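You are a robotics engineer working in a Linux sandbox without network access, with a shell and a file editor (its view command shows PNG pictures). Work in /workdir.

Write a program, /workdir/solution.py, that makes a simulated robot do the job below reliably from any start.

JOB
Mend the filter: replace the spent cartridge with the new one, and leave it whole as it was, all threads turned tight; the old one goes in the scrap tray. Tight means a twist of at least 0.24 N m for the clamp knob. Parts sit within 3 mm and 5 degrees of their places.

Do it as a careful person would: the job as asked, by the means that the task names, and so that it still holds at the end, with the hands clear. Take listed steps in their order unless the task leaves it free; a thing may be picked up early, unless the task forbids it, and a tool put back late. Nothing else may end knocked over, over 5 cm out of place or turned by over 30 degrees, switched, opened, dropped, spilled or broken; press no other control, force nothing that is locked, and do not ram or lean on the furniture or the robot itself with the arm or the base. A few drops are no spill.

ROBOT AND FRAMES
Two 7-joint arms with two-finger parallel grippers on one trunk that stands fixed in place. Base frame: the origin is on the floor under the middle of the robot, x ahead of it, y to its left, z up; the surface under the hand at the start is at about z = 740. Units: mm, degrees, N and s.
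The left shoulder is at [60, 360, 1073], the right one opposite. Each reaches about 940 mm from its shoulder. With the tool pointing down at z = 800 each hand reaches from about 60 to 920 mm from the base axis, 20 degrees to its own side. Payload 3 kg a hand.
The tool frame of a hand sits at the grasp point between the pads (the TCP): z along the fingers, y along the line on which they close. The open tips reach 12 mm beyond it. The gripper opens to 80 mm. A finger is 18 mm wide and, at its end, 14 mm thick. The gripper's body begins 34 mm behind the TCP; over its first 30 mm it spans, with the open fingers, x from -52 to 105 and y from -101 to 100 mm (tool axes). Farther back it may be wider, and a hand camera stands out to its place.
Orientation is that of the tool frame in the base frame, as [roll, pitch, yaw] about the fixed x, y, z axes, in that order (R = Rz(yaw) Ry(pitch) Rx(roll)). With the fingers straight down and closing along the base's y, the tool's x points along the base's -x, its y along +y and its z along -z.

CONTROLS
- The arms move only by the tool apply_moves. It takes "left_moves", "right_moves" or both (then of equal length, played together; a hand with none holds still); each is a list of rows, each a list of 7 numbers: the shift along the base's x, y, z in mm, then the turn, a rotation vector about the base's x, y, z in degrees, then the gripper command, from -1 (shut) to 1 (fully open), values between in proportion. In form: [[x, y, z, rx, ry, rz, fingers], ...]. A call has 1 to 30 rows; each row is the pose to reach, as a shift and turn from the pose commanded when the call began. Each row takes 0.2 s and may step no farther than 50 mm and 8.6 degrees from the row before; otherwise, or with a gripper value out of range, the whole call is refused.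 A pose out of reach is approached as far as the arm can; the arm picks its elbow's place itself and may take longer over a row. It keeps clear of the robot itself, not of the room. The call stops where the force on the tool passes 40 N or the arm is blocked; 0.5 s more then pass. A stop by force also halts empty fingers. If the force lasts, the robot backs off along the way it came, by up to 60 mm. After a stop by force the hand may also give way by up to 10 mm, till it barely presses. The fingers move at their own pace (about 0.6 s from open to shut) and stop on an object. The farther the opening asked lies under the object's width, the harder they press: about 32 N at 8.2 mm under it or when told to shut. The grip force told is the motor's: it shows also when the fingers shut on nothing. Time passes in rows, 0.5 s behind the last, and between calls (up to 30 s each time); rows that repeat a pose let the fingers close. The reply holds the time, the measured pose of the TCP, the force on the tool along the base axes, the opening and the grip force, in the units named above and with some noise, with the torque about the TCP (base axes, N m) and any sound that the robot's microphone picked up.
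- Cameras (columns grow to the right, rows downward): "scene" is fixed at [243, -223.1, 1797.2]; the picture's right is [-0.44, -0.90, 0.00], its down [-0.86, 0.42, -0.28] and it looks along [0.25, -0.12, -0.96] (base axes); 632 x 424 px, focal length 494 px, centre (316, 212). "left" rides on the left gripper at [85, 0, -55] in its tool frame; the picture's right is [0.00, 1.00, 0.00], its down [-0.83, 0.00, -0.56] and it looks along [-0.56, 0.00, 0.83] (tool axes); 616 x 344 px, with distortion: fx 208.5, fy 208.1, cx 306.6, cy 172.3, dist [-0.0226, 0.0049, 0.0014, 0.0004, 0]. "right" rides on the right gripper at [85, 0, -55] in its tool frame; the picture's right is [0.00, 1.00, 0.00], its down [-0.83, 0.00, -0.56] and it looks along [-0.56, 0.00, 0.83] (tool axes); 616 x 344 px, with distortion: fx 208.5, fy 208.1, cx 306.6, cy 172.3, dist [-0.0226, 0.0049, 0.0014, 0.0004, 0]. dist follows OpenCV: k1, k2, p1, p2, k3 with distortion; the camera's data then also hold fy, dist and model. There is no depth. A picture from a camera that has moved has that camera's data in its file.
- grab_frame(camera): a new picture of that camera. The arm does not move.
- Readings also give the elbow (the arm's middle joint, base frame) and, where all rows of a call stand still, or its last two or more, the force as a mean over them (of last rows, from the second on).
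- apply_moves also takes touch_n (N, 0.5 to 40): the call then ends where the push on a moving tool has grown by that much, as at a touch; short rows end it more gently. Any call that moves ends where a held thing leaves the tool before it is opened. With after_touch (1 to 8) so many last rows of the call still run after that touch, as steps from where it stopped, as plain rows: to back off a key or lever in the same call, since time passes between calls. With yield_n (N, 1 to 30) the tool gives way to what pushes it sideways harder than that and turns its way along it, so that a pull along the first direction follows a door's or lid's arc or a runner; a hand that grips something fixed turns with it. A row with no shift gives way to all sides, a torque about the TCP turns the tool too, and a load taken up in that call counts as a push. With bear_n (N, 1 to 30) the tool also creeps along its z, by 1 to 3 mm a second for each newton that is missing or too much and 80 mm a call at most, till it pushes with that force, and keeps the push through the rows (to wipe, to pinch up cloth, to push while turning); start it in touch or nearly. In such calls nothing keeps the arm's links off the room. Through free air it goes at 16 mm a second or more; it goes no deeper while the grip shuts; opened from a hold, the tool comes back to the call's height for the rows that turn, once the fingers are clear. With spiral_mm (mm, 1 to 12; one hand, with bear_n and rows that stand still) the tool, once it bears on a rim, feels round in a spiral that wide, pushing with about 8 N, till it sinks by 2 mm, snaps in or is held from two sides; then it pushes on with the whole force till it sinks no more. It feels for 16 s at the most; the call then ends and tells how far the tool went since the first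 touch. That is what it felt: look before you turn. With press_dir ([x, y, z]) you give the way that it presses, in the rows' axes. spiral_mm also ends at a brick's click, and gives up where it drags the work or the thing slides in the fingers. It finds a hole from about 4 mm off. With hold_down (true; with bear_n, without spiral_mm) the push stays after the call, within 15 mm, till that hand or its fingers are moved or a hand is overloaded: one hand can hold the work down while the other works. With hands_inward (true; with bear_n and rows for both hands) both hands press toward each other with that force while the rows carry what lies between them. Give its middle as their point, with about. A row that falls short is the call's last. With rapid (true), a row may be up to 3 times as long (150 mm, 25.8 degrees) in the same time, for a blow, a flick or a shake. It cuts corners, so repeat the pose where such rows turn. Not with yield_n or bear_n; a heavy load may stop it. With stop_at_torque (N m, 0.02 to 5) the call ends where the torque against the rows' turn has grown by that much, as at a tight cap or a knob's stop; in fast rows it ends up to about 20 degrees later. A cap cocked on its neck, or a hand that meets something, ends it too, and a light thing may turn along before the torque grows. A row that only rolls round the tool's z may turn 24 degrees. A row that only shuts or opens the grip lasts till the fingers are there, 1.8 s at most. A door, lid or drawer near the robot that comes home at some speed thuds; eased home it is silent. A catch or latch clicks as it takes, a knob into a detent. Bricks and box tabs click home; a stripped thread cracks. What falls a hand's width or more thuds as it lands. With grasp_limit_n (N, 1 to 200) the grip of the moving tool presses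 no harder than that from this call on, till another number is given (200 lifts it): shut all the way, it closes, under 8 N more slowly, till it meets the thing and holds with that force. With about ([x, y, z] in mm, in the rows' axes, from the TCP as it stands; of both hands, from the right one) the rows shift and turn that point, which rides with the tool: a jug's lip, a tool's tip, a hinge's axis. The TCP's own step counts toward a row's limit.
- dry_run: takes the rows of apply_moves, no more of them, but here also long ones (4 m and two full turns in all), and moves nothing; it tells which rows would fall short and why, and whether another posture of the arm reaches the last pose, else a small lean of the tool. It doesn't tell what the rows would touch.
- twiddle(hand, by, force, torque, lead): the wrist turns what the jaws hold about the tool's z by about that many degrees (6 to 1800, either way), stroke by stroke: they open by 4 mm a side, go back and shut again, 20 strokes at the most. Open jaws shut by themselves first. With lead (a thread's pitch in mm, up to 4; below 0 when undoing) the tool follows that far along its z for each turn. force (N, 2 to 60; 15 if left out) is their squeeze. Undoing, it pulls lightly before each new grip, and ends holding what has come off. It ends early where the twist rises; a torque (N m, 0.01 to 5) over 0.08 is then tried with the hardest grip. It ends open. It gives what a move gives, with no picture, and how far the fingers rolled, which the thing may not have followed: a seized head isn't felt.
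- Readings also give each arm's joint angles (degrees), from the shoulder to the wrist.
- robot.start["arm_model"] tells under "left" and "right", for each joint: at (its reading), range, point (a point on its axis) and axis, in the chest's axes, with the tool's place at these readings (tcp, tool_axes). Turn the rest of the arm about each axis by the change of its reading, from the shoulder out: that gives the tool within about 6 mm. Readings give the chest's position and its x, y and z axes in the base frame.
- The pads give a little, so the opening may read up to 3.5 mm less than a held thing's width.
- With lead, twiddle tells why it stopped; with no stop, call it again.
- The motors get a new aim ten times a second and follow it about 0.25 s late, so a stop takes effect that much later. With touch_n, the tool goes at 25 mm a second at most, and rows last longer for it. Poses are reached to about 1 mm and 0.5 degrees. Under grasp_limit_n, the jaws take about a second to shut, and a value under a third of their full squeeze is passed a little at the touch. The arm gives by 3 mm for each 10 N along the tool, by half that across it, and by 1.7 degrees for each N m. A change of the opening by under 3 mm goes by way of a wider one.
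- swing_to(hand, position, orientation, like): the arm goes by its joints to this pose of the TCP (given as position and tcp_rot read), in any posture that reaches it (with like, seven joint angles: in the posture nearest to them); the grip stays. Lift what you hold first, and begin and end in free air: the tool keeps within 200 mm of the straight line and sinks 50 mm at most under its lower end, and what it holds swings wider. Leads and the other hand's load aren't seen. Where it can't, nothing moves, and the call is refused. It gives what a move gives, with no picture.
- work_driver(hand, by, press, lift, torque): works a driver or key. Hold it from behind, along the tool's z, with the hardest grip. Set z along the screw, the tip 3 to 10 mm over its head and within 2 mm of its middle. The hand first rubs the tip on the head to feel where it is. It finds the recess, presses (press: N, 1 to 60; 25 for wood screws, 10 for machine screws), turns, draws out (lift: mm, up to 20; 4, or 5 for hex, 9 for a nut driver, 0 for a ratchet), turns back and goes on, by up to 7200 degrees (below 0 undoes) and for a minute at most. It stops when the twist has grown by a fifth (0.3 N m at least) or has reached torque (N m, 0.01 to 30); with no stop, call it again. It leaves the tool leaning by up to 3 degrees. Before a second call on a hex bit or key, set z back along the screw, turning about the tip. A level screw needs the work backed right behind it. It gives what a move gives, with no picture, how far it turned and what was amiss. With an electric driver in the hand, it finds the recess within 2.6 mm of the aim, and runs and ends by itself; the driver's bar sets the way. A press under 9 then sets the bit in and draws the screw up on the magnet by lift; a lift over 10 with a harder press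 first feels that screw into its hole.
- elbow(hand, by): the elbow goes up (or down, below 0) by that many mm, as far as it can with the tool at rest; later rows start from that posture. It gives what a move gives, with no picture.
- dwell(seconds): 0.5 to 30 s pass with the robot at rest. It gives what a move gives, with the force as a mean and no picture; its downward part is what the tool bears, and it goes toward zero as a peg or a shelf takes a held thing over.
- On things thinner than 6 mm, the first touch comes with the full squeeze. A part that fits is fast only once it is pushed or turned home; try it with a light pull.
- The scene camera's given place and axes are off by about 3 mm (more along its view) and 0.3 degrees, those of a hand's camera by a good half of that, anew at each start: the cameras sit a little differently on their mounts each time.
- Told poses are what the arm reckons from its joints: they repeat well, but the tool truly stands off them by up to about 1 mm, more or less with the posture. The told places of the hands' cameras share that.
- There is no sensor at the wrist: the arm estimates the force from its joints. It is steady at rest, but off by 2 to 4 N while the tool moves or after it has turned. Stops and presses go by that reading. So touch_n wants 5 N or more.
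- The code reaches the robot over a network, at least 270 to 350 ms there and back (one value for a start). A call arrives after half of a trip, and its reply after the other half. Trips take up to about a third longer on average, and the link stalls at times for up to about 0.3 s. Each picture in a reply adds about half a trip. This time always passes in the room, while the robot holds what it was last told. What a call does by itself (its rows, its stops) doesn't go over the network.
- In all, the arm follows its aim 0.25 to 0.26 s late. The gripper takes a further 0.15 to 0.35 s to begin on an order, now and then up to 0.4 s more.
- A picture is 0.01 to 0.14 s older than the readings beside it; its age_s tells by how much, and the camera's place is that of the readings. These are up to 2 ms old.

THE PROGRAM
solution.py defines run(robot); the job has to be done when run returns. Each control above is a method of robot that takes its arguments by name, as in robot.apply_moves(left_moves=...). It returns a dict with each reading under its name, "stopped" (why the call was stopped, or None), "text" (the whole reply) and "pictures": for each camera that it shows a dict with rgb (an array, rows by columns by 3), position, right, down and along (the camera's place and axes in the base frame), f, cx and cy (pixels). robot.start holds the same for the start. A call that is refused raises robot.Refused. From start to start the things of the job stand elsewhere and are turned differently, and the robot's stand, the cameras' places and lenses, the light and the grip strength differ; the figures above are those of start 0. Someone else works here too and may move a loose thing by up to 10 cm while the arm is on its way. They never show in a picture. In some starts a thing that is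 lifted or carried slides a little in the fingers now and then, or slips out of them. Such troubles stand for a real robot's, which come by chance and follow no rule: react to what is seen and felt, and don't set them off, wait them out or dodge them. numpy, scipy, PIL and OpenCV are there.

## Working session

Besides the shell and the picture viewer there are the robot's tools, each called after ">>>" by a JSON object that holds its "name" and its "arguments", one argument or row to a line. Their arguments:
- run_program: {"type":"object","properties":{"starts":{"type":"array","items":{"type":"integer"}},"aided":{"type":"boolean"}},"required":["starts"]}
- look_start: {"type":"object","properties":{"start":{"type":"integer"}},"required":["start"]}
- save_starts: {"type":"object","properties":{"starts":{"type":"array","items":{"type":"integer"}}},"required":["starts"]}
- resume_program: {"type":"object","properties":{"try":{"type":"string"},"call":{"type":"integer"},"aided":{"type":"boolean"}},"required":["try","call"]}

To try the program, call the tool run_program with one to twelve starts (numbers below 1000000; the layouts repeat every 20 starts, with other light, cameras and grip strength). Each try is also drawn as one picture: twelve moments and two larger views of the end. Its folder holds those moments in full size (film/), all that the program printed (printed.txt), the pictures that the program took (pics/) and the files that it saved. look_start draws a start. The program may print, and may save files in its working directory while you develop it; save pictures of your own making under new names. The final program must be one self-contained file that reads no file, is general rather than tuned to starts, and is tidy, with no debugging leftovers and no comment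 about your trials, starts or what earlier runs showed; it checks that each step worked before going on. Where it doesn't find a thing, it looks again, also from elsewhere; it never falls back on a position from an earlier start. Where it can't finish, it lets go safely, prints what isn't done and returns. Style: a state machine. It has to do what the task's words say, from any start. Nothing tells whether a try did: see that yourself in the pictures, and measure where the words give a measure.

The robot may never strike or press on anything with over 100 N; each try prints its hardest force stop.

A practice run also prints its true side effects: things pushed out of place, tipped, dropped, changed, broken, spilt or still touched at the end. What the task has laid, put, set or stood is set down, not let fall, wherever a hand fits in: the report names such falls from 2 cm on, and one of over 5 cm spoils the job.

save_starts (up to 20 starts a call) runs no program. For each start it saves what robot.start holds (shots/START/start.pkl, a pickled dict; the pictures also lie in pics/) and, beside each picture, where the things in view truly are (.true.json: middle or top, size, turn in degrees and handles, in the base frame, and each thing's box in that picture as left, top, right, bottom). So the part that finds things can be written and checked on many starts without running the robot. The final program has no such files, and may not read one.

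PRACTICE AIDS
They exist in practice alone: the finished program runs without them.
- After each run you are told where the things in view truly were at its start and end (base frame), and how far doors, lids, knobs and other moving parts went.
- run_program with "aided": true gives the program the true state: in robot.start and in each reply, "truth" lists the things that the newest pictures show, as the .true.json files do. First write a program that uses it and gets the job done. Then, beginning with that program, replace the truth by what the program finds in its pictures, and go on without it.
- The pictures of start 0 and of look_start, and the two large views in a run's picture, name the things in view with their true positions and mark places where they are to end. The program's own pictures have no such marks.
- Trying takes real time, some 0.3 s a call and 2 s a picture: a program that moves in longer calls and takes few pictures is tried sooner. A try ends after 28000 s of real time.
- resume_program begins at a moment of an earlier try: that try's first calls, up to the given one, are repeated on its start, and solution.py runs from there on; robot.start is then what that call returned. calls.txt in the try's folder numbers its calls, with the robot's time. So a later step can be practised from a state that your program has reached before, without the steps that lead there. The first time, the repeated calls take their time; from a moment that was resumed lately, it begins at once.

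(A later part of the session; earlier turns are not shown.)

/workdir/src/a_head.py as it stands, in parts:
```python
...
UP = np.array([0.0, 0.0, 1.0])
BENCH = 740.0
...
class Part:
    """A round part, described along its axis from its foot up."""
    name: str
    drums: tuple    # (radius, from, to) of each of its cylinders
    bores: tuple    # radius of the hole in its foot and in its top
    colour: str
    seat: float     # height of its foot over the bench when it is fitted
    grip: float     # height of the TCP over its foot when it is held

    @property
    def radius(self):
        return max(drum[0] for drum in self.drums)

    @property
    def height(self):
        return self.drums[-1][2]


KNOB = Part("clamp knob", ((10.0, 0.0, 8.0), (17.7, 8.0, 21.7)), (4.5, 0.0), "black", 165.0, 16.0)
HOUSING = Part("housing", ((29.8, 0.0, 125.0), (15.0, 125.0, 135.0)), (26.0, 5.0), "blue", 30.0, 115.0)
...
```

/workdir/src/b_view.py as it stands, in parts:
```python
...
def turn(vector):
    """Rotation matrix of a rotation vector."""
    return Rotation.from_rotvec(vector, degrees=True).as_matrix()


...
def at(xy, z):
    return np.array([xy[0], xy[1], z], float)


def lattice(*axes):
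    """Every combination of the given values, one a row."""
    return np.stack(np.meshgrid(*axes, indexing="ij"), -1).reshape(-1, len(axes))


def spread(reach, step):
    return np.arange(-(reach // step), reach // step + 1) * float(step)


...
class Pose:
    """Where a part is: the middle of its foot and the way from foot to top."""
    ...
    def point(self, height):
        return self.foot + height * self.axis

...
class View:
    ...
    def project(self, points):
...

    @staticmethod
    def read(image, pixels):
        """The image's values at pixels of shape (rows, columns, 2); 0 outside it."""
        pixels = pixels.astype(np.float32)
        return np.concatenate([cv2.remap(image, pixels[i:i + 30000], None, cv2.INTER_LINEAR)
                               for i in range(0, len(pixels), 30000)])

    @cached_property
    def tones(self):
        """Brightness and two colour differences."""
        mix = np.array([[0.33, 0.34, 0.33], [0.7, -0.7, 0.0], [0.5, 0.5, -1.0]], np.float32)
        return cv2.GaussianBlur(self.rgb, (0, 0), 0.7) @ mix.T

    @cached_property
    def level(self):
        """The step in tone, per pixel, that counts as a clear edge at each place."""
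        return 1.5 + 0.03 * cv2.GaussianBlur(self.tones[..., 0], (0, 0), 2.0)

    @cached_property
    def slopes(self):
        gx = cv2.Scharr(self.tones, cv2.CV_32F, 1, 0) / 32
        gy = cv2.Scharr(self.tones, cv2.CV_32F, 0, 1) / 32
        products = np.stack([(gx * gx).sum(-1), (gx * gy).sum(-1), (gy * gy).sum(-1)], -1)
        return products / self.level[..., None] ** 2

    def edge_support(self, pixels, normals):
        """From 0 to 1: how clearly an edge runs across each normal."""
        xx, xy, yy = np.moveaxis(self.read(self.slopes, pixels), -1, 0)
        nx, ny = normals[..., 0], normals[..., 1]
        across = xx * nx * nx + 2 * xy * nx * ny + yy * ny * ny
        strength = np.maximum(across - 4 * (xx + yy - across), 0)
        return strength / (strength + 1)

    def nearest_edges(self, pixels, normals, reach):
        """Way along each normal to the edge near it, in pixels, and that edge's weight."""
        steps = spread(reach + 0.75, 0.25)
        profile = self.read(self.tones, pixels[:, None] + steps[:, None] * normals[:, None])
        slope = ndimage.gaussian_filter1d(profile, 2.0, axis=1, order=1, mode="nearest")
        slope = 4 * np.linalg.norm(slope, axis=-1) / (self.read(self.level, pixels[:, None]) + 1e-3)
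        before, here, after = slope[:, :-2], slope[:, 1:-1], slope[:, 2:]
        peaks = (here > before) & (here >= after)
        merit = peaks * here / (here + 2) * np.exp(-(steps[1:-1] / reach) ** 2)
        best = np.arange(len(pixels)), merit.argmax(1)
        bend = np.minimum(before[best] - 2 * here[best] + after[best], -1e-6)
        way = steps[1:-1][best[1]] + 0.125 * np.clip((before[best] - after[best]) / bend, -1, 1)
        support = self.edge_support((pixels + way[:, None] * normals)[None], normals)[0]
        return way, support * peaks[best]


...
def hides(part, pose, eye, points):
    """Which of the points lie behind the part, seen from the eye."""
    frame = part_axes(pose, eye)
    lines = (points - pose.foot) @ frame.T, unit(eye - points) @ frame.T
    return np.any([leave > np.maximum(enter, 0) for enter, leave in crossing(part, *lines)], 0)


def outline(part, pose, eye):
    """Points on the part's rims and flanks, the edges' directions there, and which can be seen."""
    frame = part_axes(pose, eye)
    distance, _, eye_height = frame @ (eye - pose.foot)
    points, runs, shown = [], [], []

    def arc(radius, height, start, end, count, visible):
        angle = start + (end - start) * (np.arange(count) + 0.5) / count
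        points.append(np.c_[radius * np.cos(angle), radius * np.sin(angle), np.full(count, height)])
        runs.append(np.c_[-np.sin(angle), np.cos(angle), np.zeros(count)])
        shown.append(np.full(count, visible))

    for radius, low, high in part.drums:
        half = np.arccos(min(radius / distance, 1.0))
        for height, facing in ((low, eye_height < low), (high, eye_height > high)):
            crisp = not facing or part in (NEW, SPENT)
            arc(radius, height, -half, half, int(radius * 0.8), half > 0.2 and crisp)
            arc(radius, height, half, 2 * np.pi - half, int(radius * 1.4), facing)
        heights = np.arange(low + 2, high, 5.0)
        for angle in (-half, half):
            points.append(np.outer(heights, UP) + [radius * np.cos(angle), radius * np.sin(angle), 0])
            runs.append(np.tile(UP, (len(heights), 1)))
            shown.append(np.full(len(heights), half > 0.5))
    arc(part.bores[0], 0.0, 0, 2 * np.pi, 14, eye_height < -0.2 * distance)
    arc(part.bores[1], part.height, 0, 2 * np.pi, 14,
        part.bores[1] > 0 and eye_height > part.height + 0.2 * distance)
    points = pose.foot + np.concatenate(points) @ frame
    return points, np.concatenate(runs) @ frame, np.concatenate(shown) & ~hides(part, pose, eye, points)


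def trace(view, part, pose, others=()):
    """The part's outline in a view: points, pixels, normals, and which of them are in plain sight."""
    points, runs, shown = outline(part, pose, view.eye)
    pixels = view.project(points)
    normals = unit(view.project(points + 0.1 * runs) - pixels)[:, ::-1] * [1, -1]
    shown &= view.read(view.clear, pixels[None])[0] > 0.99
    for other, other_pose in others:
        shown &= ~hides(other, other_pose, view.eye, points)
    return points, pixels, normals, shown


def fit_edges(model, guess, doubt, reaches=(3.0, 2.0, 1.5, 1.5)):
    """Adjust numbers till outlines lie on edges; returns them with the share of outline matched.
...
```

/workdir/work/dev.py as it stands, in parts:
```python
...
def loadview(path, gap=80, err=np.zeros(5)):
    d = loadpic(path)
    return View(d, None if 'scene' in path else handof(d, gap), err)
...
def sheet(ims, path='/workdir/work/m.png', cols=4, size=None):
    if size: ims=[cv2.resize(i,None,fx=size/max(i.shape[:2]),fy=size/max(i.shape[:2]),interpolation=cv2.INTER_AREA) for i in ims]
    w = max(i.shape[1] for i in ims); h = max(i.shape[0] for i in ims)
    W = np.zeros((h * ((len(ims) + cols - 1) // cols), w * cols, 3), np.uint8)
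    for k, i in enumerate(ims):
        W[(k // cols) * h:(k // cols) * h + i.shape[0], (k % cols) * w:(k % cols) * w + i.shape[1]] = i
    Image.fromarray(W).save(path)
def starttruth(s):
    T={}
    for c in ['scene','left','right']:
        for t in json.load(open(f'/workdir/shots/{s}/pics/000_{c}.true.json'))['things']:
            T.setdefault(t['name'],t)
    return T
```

View /workdir/work/m.png

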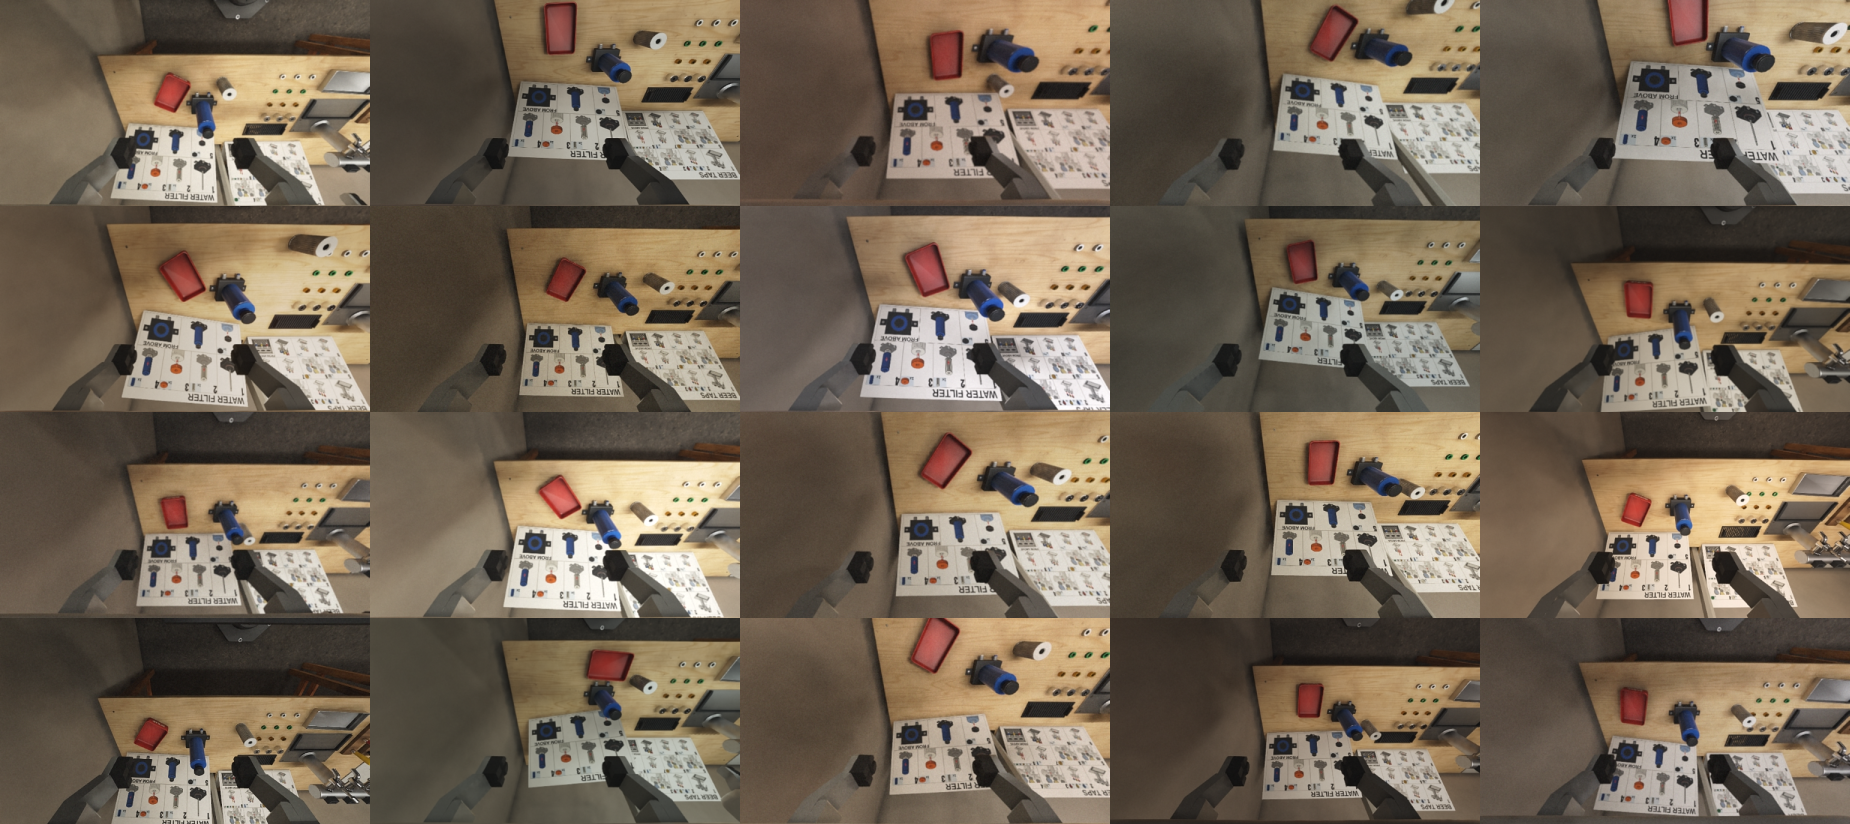

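View /workdir/work/m2.png

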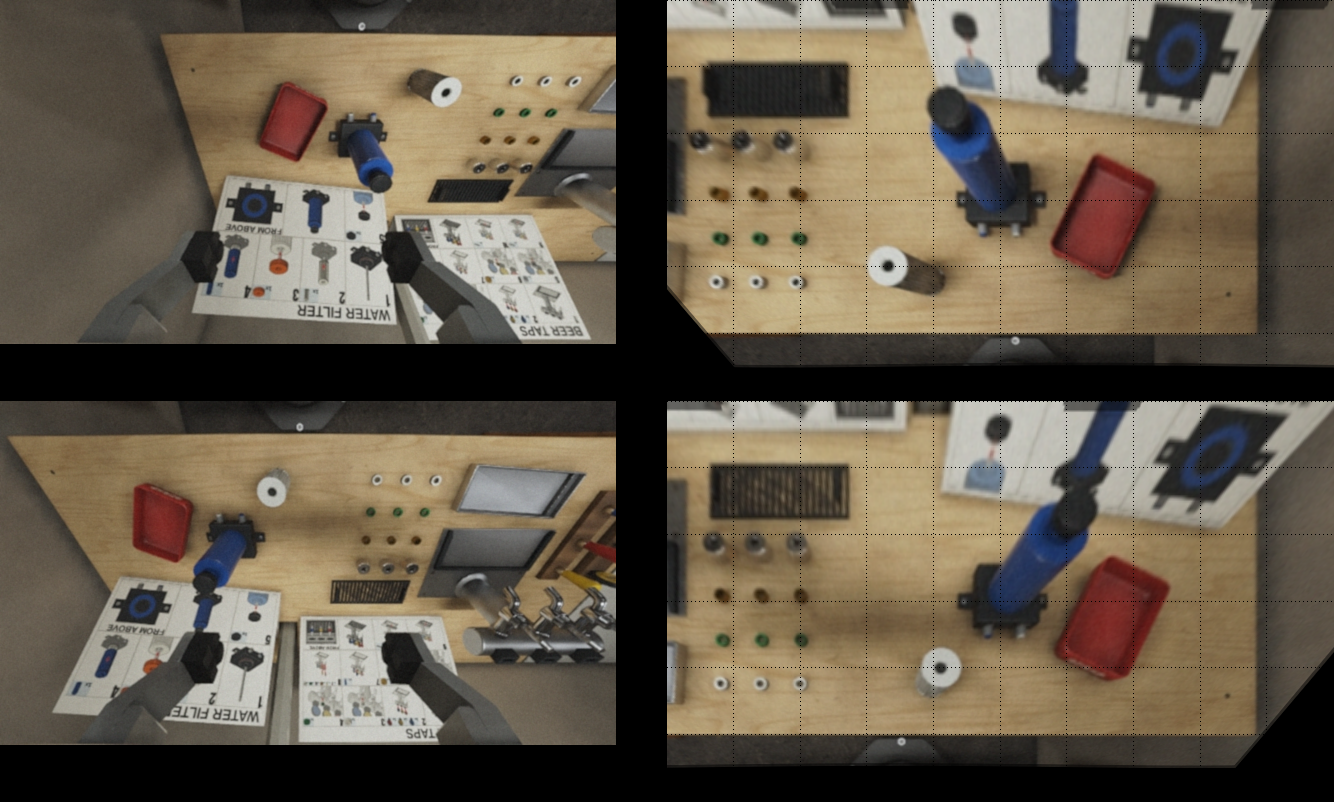

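```bash
cd /workdir; python3 - <<'EOF'
import re
s=open('src/a_head.py').read()
s=s.replace("    bores: tuple    # radius of the hole in its foot and in its top\n","    bore: float     # radius of the countersunk hole at both ends; 0 if the ends differ\n")
s=s[:s.index('KNOB = Part')]+'''KNOB = Part("clamp knob", ((9.0, 0.0, 7.9), (17.7, 7.9, 19.8), (16.0, 19.8, 22.0)), 0.0, "black", 165.0, 16.0)
HOUSING = Part("housing", ((29.8, 0.0, 124.3), (15.2, 124.3, 135.0)), 0.0, "blue", 30.0, 116.0)
DISC = Part("pressure disc", ((19.9, 0.0, 12.1),), 4.8, "orange", 138.0, 13.5)
SPENT = Part("spent cartridge", ((23.0, 0.0, 100.0),), 7.0, "brown", 38.0, 106.0)
NEW = Part("new cartridge", ((23.0, 0.0, 100.0),), 7.0, "white", 38.0, 105.5)

ROD_TOP = BENCH + 177.0
PITCH = 1.25
TRAY_SIZE = np.array([150.0, 100.0])
TRAY_RIM = BENCH + 35.0
TRAY_FLOOR = BENCH + 4.0

'''
open('src/a_head.py','w').write(s)
s=open('src/b_view.py').read()
a=s.index("    arc(part.bores[0]"); b=s.index("    points = pose.foot + np.concatenate")
s=s[:a]+'''    sunk = 0.2 * part.bore
    height = part.height - sunk if eye_height > part.height / 2 else sunk
    arc(part.bore, height, 0, 2 * np.pi, 14, False)
    points, shown = pose.foot + np.concatenate(points) @ frame, np.concatenate(shown)
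    shown &= ~hides(part, pose, eye, points)
    shown[-14:] = part.bore > 0 and abs(eye_height - part.height / 2) > part.height / 2 + 0.5 * distance
    return points, np.concatenate(runs) @ frame, shown
'''+s[s.index("\n\ndef trace"):]
s=s.replace('''    def edge_support(''','''    @cached_property
    def chroma(self):
        """Logs of red over green, of blue over green, and of green."""
        logs = np.log(cv2.GaussianBlur(self.rgb, (0, 0), 0.9) + 4)
        return np.dstack([logs[..., 0] - logs[..., 1], logs[..., 2] - logs[..., 1], logs[..., 1]])

    @cached_property
    def wood(self):
        """The chroma of the bench top, the brightest warm surface of any size."""
        red, blue, light = self.chroma[::4, ::4].reshape(-1, 3).T
        merit = np.clip(red - blue, 0, 0.45) * np.exp(light) * (red < 0.35)
        return np.median(np.c_[red, blue, light][merit >= np.percentile(merit, 88)], 0)

    @cached_property
    def colours(self):
        """For each colour's name, an image of how well the pixels show it, from 0 to 1."""
        def ramp(value, none, full):
            return np.clip((value - none) / (full - none), 0, 1).astype(np.float32)

        red, blue, _ = np.moveaxis(self.chroma, -1, 0)
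        redder, bluer, lighter = np.moveaxis(self.chroma - self.wood, -1, 0)
        grey = ramp(redder - bluer, -0.08, -0.2) * ramp(blue - red, 0.2, 0.1)
        return {
            "blue": ramp(blue - red, 0.03, 0.15),
            "red": ramp(red, 0.3, 0.45) * ramp(red + 2 * blue, -0.1, 0.15),
            "orange": ramp(redder, 0.15, 0.3) * ramp(red + 2 * blue, 0.1, -0.2),
            "brown": ramp(redder, 0.1, 0.2) * ramp(red + 2 * blue, 0.2, -0.1) * ramp(lighter, -0.3, -0.6),
            "white": grey * ramp(lighter, -1.0, -0.6),
            "black": grey * ramp(lighter, -0.45, -0.8),
            "wood": (1 - ramp(redder - bluer, -0.13, -0.23)) * ramp(abs(redder - 0.03), 0.2, 0.12)
            * ramp(bluer, -0.45, -0.3) * ramp(lighter, -1.3, -1.0),
        }

    def edge_support(''')
open('src/b_view.py','w').write(s)
EOF
cat > src/c_find.py <<'EOF'

# ---------------------------------------------------------------- finding things

def likeness(view, part, pose, shifts, others=()):
    """From 0 to 1, for each shift of the pose: how well outline and colour agree with the view."""
    angle = np.arange(10) * np.pi / 5
    if abs(pose.axis[2]) > 0.7:
        top = pose.point(part.height * (pose.axis[2] > 0))
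        lit = top + 0.7 * part.radius * np.c_[np.cos(angle), np.sin(angle), 0 * angle]
    else:
        lit = pose.point(np.linspace(0.4, 0.85, 10)[:, None] * part.height) + 0.6 * part.radius * UP
    spots = np.r_[lit, pose.point(np.linspace(0.1, 0.7, 10)[:, None] * part.height)]
    pixels = view.project(spots + shifts[:, None])
    seen = view.read(view.clear, pixels)
    shade = view.read(view.colours[part.colour], pixels) * seen
    if shade.sum(1).max() < 3:
        return np.zeros(len(shifts))
    for other, other_pose in others:
        seen *= ~hides(other, other_pose, view.eye, spots)
    colour = ((shade * seen).reshape(-1, 2, 10).sum(2) / np.maximum(seen.reshape(-1, 2, 10).sum(2), 4)).max(1)
    points, _, normals, shown = trace(view, part, pose, others)
    if colour.max() < 0.35 or shown.sum() < 16:
        return np.zeros(len(shifts))
    support = view.edge_support(view.project(points[shown] + shifts[:, None]), normals[shown])
    return support.sum(1) / (shown.sum() + 4) * np.clip((colour - 0.2) / 0.4, 0, 1)


def resting_poses(part, fallen):
    """The ways in which the part can rest with its middle over the origin."""
    poses = [Pose(np.zeros(3), UP)]
    if fallen:
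        for heading in np.radians(np.arange(0, 180 if part.bore else 360, 6 if part.height > 50 else 15)):
            axis = np.array([np.cos(heading), np.sin(heading), 0.0])
            poses.append(Pose(UP * part.radius - axis * part.height / 2, axis))
    return poses


def refine(view, part, pose, others=(), sink=0.01):
    """The pose fitted to the view's edges, and its likeness; `sink` is the doubt about its height."""
    middle = pose.point(part.height / 2)

    def posed(numbers):
        axis = turn(UP * numbers[3]) @ pose.axis
        return Pose(middle + numbers[:3] - axis * part.height / 2, axis)

    numbers, _ = fit_edges(lambda n: [(view, part, posed(n), others)], np.zeros(4), (4, 4, sink, 6))
    return posed(numbers), likeness(view, part, posed(numbers), np.zeros((1, 3)), others)[0]


def locate(view, part, around, reach, floor=BENCH, fallen=False, others=()):
    """The likeliest pose of a part that rests on `floor` within reach of a place, and its likeness."""
    count = int(np.clip(14 * view.focal[0] / np.linalg.norm(view.eye - at(around, floor + part.height)), 6, 20))
    fine = ((np.arange(count) + 0.5) / count - 0.5) * 20
    shifts, found = lattice(fine, fine, [0.0]), []
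    tiles = lattice(spread(reach + 10, 20), spread(reach + 10, 20), [0.0])
    tiles = at(around, floor) + tiles[np.linalg.norm(tiles, axis=1) < reach + 15]
    for rest in resting_poses(part, fallen):
        marks = rest.point(np.array([[0.3], [0.6], [1.0]]) * part.height)
        probes = (marks[:, None] + lattice(spread(14, 7), spread(14, 7), [0.0])).reshape(-1, 3)
        hopeful = view.read(view.colours[part.colour], view.project(tiles[:, None] + probes)).mean(1) > 0.12
        for tile in tiles[hopeful]:
            scores = likeness(view, part, Pose(tile + rest.foot, rest.axis), shifts, others)
            found.append((Pose(tile + rest.foot + shifts[scores.argmax()], rest.axis), scores.max()))
    found = [refine(view, part, pose, others) for pose, score in sorted(found, key=lambda f: -f[1])[:5] if score > 0.1]
    return max(found, key=lambda f: f[1], default=(None, 0.0))


def locate_held(view, part, expected):
    """The pose of a held part in the tool's axes, and the share of its outline that was matched.

    The pads centre it, so it can only have slid along them or swung between them.
    """
    place, axes, _ = view.hand
    pivot = min(part.grip, part.height - 4)

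    def in_tool(numbers):
        axis = turn([numbers[4], numbers[2], 0.0]) @ expected.axis
        return Pose(expected.point(pivot) + [numbers[0], numbers[3], numbers[1]] - pivot * axis, axis)

    def in_room(numbers):
        pose = in_tool(numbers)
        return Pose(place + axes @ pose.foot, axes @ pose.axis)

    slides, found = lattice(spread(12, 1), [0.0], np.arange(-6.0, 17.0)), []
    for swing in spread(24, 1.5 if part.height > 50 else 4):
        points, _, normals, shown = trace(view, part, in_room([0, 0, swing, 0, 0]))
        scores = view.edge_support(view.project(points[shown] + (slides @ axes.T)[:, None]), normals[shown]).mean(1)
        scores -= 0.004 * (np.linalg.norm(slides, axis=1) + abs(swing))
        found.append((scores.max(), [*slides[scores.argmax(), ::2], swing, 0, 0]))
    numbers, share = fit_edges(lambda n: [(view, part, in_room(n), ())], max(found)[1], (2, 2, 3, 0.3, 0.5))
    return in_tool(numbers), share


def plan_view(view, cells, height, others):
    """Pixels of a grid of places at one height, and which of them the view shows."""
    points = np.dstack([cells, np.full(cells.shape[:2], height)])
    pixels = view.project(points)
    seen = view.read(view.clear, pixels) > 0.99
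    for part, pose in others:
        for nudge in np.array([[3, 3, 0], [3, -3, 0], [-3, 0, 0]]):
            seen &= ~hides(part, Pose(pose.foot + nudge, pose.axis), view.eye, points.reshape(-1, 3)).reshape(seen.shape)
    return pixels, seen


def grid(around, reach, step):
    xs, ys = around[0] + spread(reach[0], step), around[1] + spread(reach[1], step)
    return lattice(xs, ys).reshape(len(xs), len(ys), 2)


def in_rectangle(places, heading, size):
    return (np.abs(places @ turn(UP * heading)[:2, :2]) <= size / 2).all(-1)


def locate_tray(views, around, reach, others):
    """Middle and heading of the red tray, or None."""
    cells = grid(around, (reach + 90, reach + 90), 3)
    votes, counts = np.zeros((2, *cells.shape[:2]), np.float32)
    for view in views:
        pixels, seen = plan_view(view, cells, TRAY_RIM - 5, others)
        votes += seen * (2 * view.read(view.colours["red"], pixels) - 1)
        counts += seen
    best, tray = 0.4, None
    for heading in range(0, 180, 5):
        shape = in_rectangle(grid((0, 0), (93, 93), 3), heading, TRAY_SIZE).astype(np.float32)
        cover = cv2.filter2D(votes / np.maximum(counts, 1), -1, shape / shape.sum(), borderType=cv2.BORDER_CONSTANT)
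        if cover.max() > best:
            best, tray = cover.max(), (cells[cover > cover.max() - 0.01].mean(0), heading)
    return tray


class BenchMap:
    """Where the bench is bare, and how high the things on the rest of it may be."""
    STEP = 4.0

    def __init__(self, views, rod, tray, others):
        self.cells = grid(rod, (360, 520), self.STEP)
        votes, counts = np.zeros((2, *self.cells.shape[:2]))
        for view in views:
            pixels, seen = plan_view(view, self.cells, BENCH, others)
            smooth = view.slopes[..., 0] + view.slopes[..., 2] < 2.0
            votes += seen * view.read(view.colours["wood"] * smooth, pixels)
            counts += seen
        patches, _ = ndimage.label(ndimage.binary_opening(votes > 0.5 * counts, iterations=2))
        near = np.linalg.norm(self.cells - rod, axis=-1) < 180
        bare = patches == 1 + np.bincount(patches[near], minlength=2)[1:].argmax()
        self.room = ndimage.distance_transform_edt(bare) * self.STEP
        front = np.median(bare.argmax(0)[near.any(0)])
        floor = (np.arange(len(bare)) < front)[:, None] & ~bare & (np.cumsum(bare.any(0)) > 0)
        low = (np.linalg.norm(self.cells - rod, axis=-1) < 90) | in_rectangle(self.cells - tray[0], tray[1], TRAY_SIZE + 40)
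        inside = ndimage.distance_transform_edt(~(bare | floor | low)) * self.STEP
        tops = BENCH + 35 + 4 * np.maximum(inside - 20, 0)
        keep = ~(bare | floor | low) & (inside < 100)
        keep[1::2] = keep[:, 1::2] = False
        base = rod + lattice(spread(60, 10), spread(60, 10))
        base = base[np.linalg.norm(base - rod, axis=1) < 68]
        self.posts = np.r_[np.c_[self.cells[keep], tops[keep]], np.c_[base, np.full(len(base), BENCH + HOUSING.seat)]]

EOF
cat > work/t4.py <<'EOF'
from dev import *
for s in range(20):
    T=starttruth(s)
    f=np.array(T['filter housing']['centre']); n=np.array(T['new cartridge']['centre']); t=np.array(T['scrap tray']['top'])
    out=[]
    t0=time.time()
    for c in ['right','left']:
        v=loadview(f'shots/{s}/pics/000_{c}.png')
        p,sc=locate(v,HOUSING,(550,-250),330,BENCH+30)
        oth=[(HOUSING,Pose(at(f,770),UP)),(KNOB,Pose(at(f,905),UP))]
        q,sq=locate(v,NEW,f,350,others=oth)
        tr=locate_tray([v],f,350,oth)
        e=lambda p,g: '  - ' if p is None else '%4.0f'%np.linalg.norm(p.foot[:2]-g[:2])
        out.append(f"{c[0]} H {e(p,f)} {sc:.2f} N {e(q,n)} {sq:.2f} T {'  -' if tr is None else '%3.0f'%np.linalg.norm(tr[0]-t[:2])}")
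    print(s,' | '.join(out),'%.1fs'%(time.time()-t0))
EOF
python3 work/t4.py
```

```text
0 r H    0 0.63 N    1 0.82 T   3 | l H    3 0.64 N    3 0.78 T   1 3.0s
1 r H    3 0.60 N    2 0.88 T   0 | l H    2 0.60 N  377 0.37 T   - 2.9s
2 r H    4 0.54 N    7 0.74 T   7 | l H    4 0.63 N    4 0.81 T   9 2.9s
3 r H    2 0.57 N    1 0.87 T   4 | l H    4 0.65 N    5 0.84 T   7 3.1s
4 r H    2 0.60 N    3 0.89 T   3 | l H    1 0.62 N    1 0.86 T   1 2.8s
5 r H    2 0.62 N    4 0.81 T   4 | l H    1 0.65 N    2 0.81 T   7 3.7s
6 r H    3 0.58 N    4 0.89 T   5 | l H    3 0.63 N    3 0.82 T   5 3.0s
7 r H    4 0.63 N    6 0.82 T   5 | l H   14 0.48 N    6 0.65 T   - 3.6s
8 r H    5 0.59 N    4 0.83 T   8 | l H    5 0.63 N    3 0.75 T   2 4.0s
9 r H    3 0.63 N    4 0.86 T   6 | l H    4 0.65 N    2 0.79 T   2 2.7s
10 r H    1 0.60 N    2 0.83 T   1 | l H    1 0.59 N    1 0.80 T   3 2.6s
11 r H    2 0.62 N    2 0.81 T   3 | l H    2 0.73 N    1 0.74 T   4 4.2s
12 r H    4 0.61 N    5 0.87 T   6 | l H    4 0.66 N    2 0.74 T   1 3.9s
13 r H    2 0.59 N    2 0.88 T   1 | l H    0 0.62 N    0 0.84 T   4 3.0s
14 r H    2 0.62 N    0 0.85 T   4 | l H    7 0.72 N    4 0.80 T   1 2.3s
15 r H    1 0.63 N    2 0.89 T   4 | l H    3 0.63 N    2 0.75 T   8 3.6s
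16 r H   13 0.55 N    2 0.87 T   1 | l H    4 0.64 N    2 0.90 T   3 4.0s
17 r H    3 0.58 N    3 0.87 T   4 | l H    1 0.73 N  399 0.45 T   - 3.1s
18 r H   22 0.59 N    4 0.81 T   4 | l H   14 0.59 N    2 0.71 T   6 4.7s
19 r H    6 0.60 N   10 0.84 T   7 | l H    2 0.70 N    3 0.77 T   8 3.8s
```

```bash
cd /workdir; python3 - <<'EOF'
s=open('src/a_head.py').read()
s=s.replace('''
ROD_TOP =''','''CLOSED = Part("closed filter", HOUSING.drums + tuple((r, a + 135, b + 135) for r, a, b in KNOB.drums),
              0.0, "blue", HOUSING.seat, 0.0)

ROD_TOP =''')
open('src/a_head.py','w').write(s)
EOF
cat > work/t5.py <<'EOF'
from dev import *
ims=[]
for s in [1,2,4,5,7,10,11,14,15,16,17,18]:
    T=starttruth(s)
    f=np.array(T['filter housing']['centre']); n=np.array(T['new cartridge']['centre']); t=np.array(T['scrap tray']['top'])
    V=[loadview(f'shots/{s}/pics/000_{c}.png') for c in ['right','left']]
    print(s,[(lambda r:(round(np.linalg.norm(r[0].foot[:2]-f[:2])),round(r[1],2)))(locate(v,CLOSED,(550,-250),330,BENCH+30)) for v in V])
    oth=[(CLOSED,Pose(at(f,770),UP)),(NEW,Pose(at(n,740),UP))]
    tr=locate_tray(V,f,350,oth)
    m=BenchMap(V,f[:2],tr,oth)
    im=V[0].read(V[0].rgb,plan_view(V[0],m.cells,740,[])[0])
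    im[m.room>0]=im[m.room>0]*0.6+[0,100,0]
    for p in m.posts:
        i,j=((p[:2]-m.cells[0,0])/4).round().astype(int); im[i,j]=(255,0,0) if p[2]>790 else (0,0,255)
    ims.append(cv2.resize(im[::-1,::-1].astype(np.uint8),None,fx=1.7,fy=1.7))
sheet(ims)
EOF
python3 work/t5.py
```

```text
1 [(2, np.float64(0.78)), (4, np.float64(0.75))]
2 [(7, np.float64(0.73)), (4, np.float64(0.82))]
4 [(2, np.float64(0.79)), (1, np.float64(0.74))]
5 [(3, np.float64(0.79)), (2, np.float64(0.67))]
7 [(6, np.float64(0.78)), (32, np.float64(0.43))]
10 [(1, np.float64(0.67)), (1, np.float64(0.78))]
11 [(2, np.float64(0.75)), (2, np.float64(0.73))]
14 [(3, np.float64(0.8)), (6, np.float64(0.72))]
15 [(1, np.float64(0.76)), (4, np.float64(0.8))]
16 [(2, np.float64(0.73)), (3, np.float64(0.8))]
17 [(3, np.float64(0.78)), (1, np.float64(0.77))]
18 [(4, np.float64(0.75)), (3, np.float64(0.75))]
```

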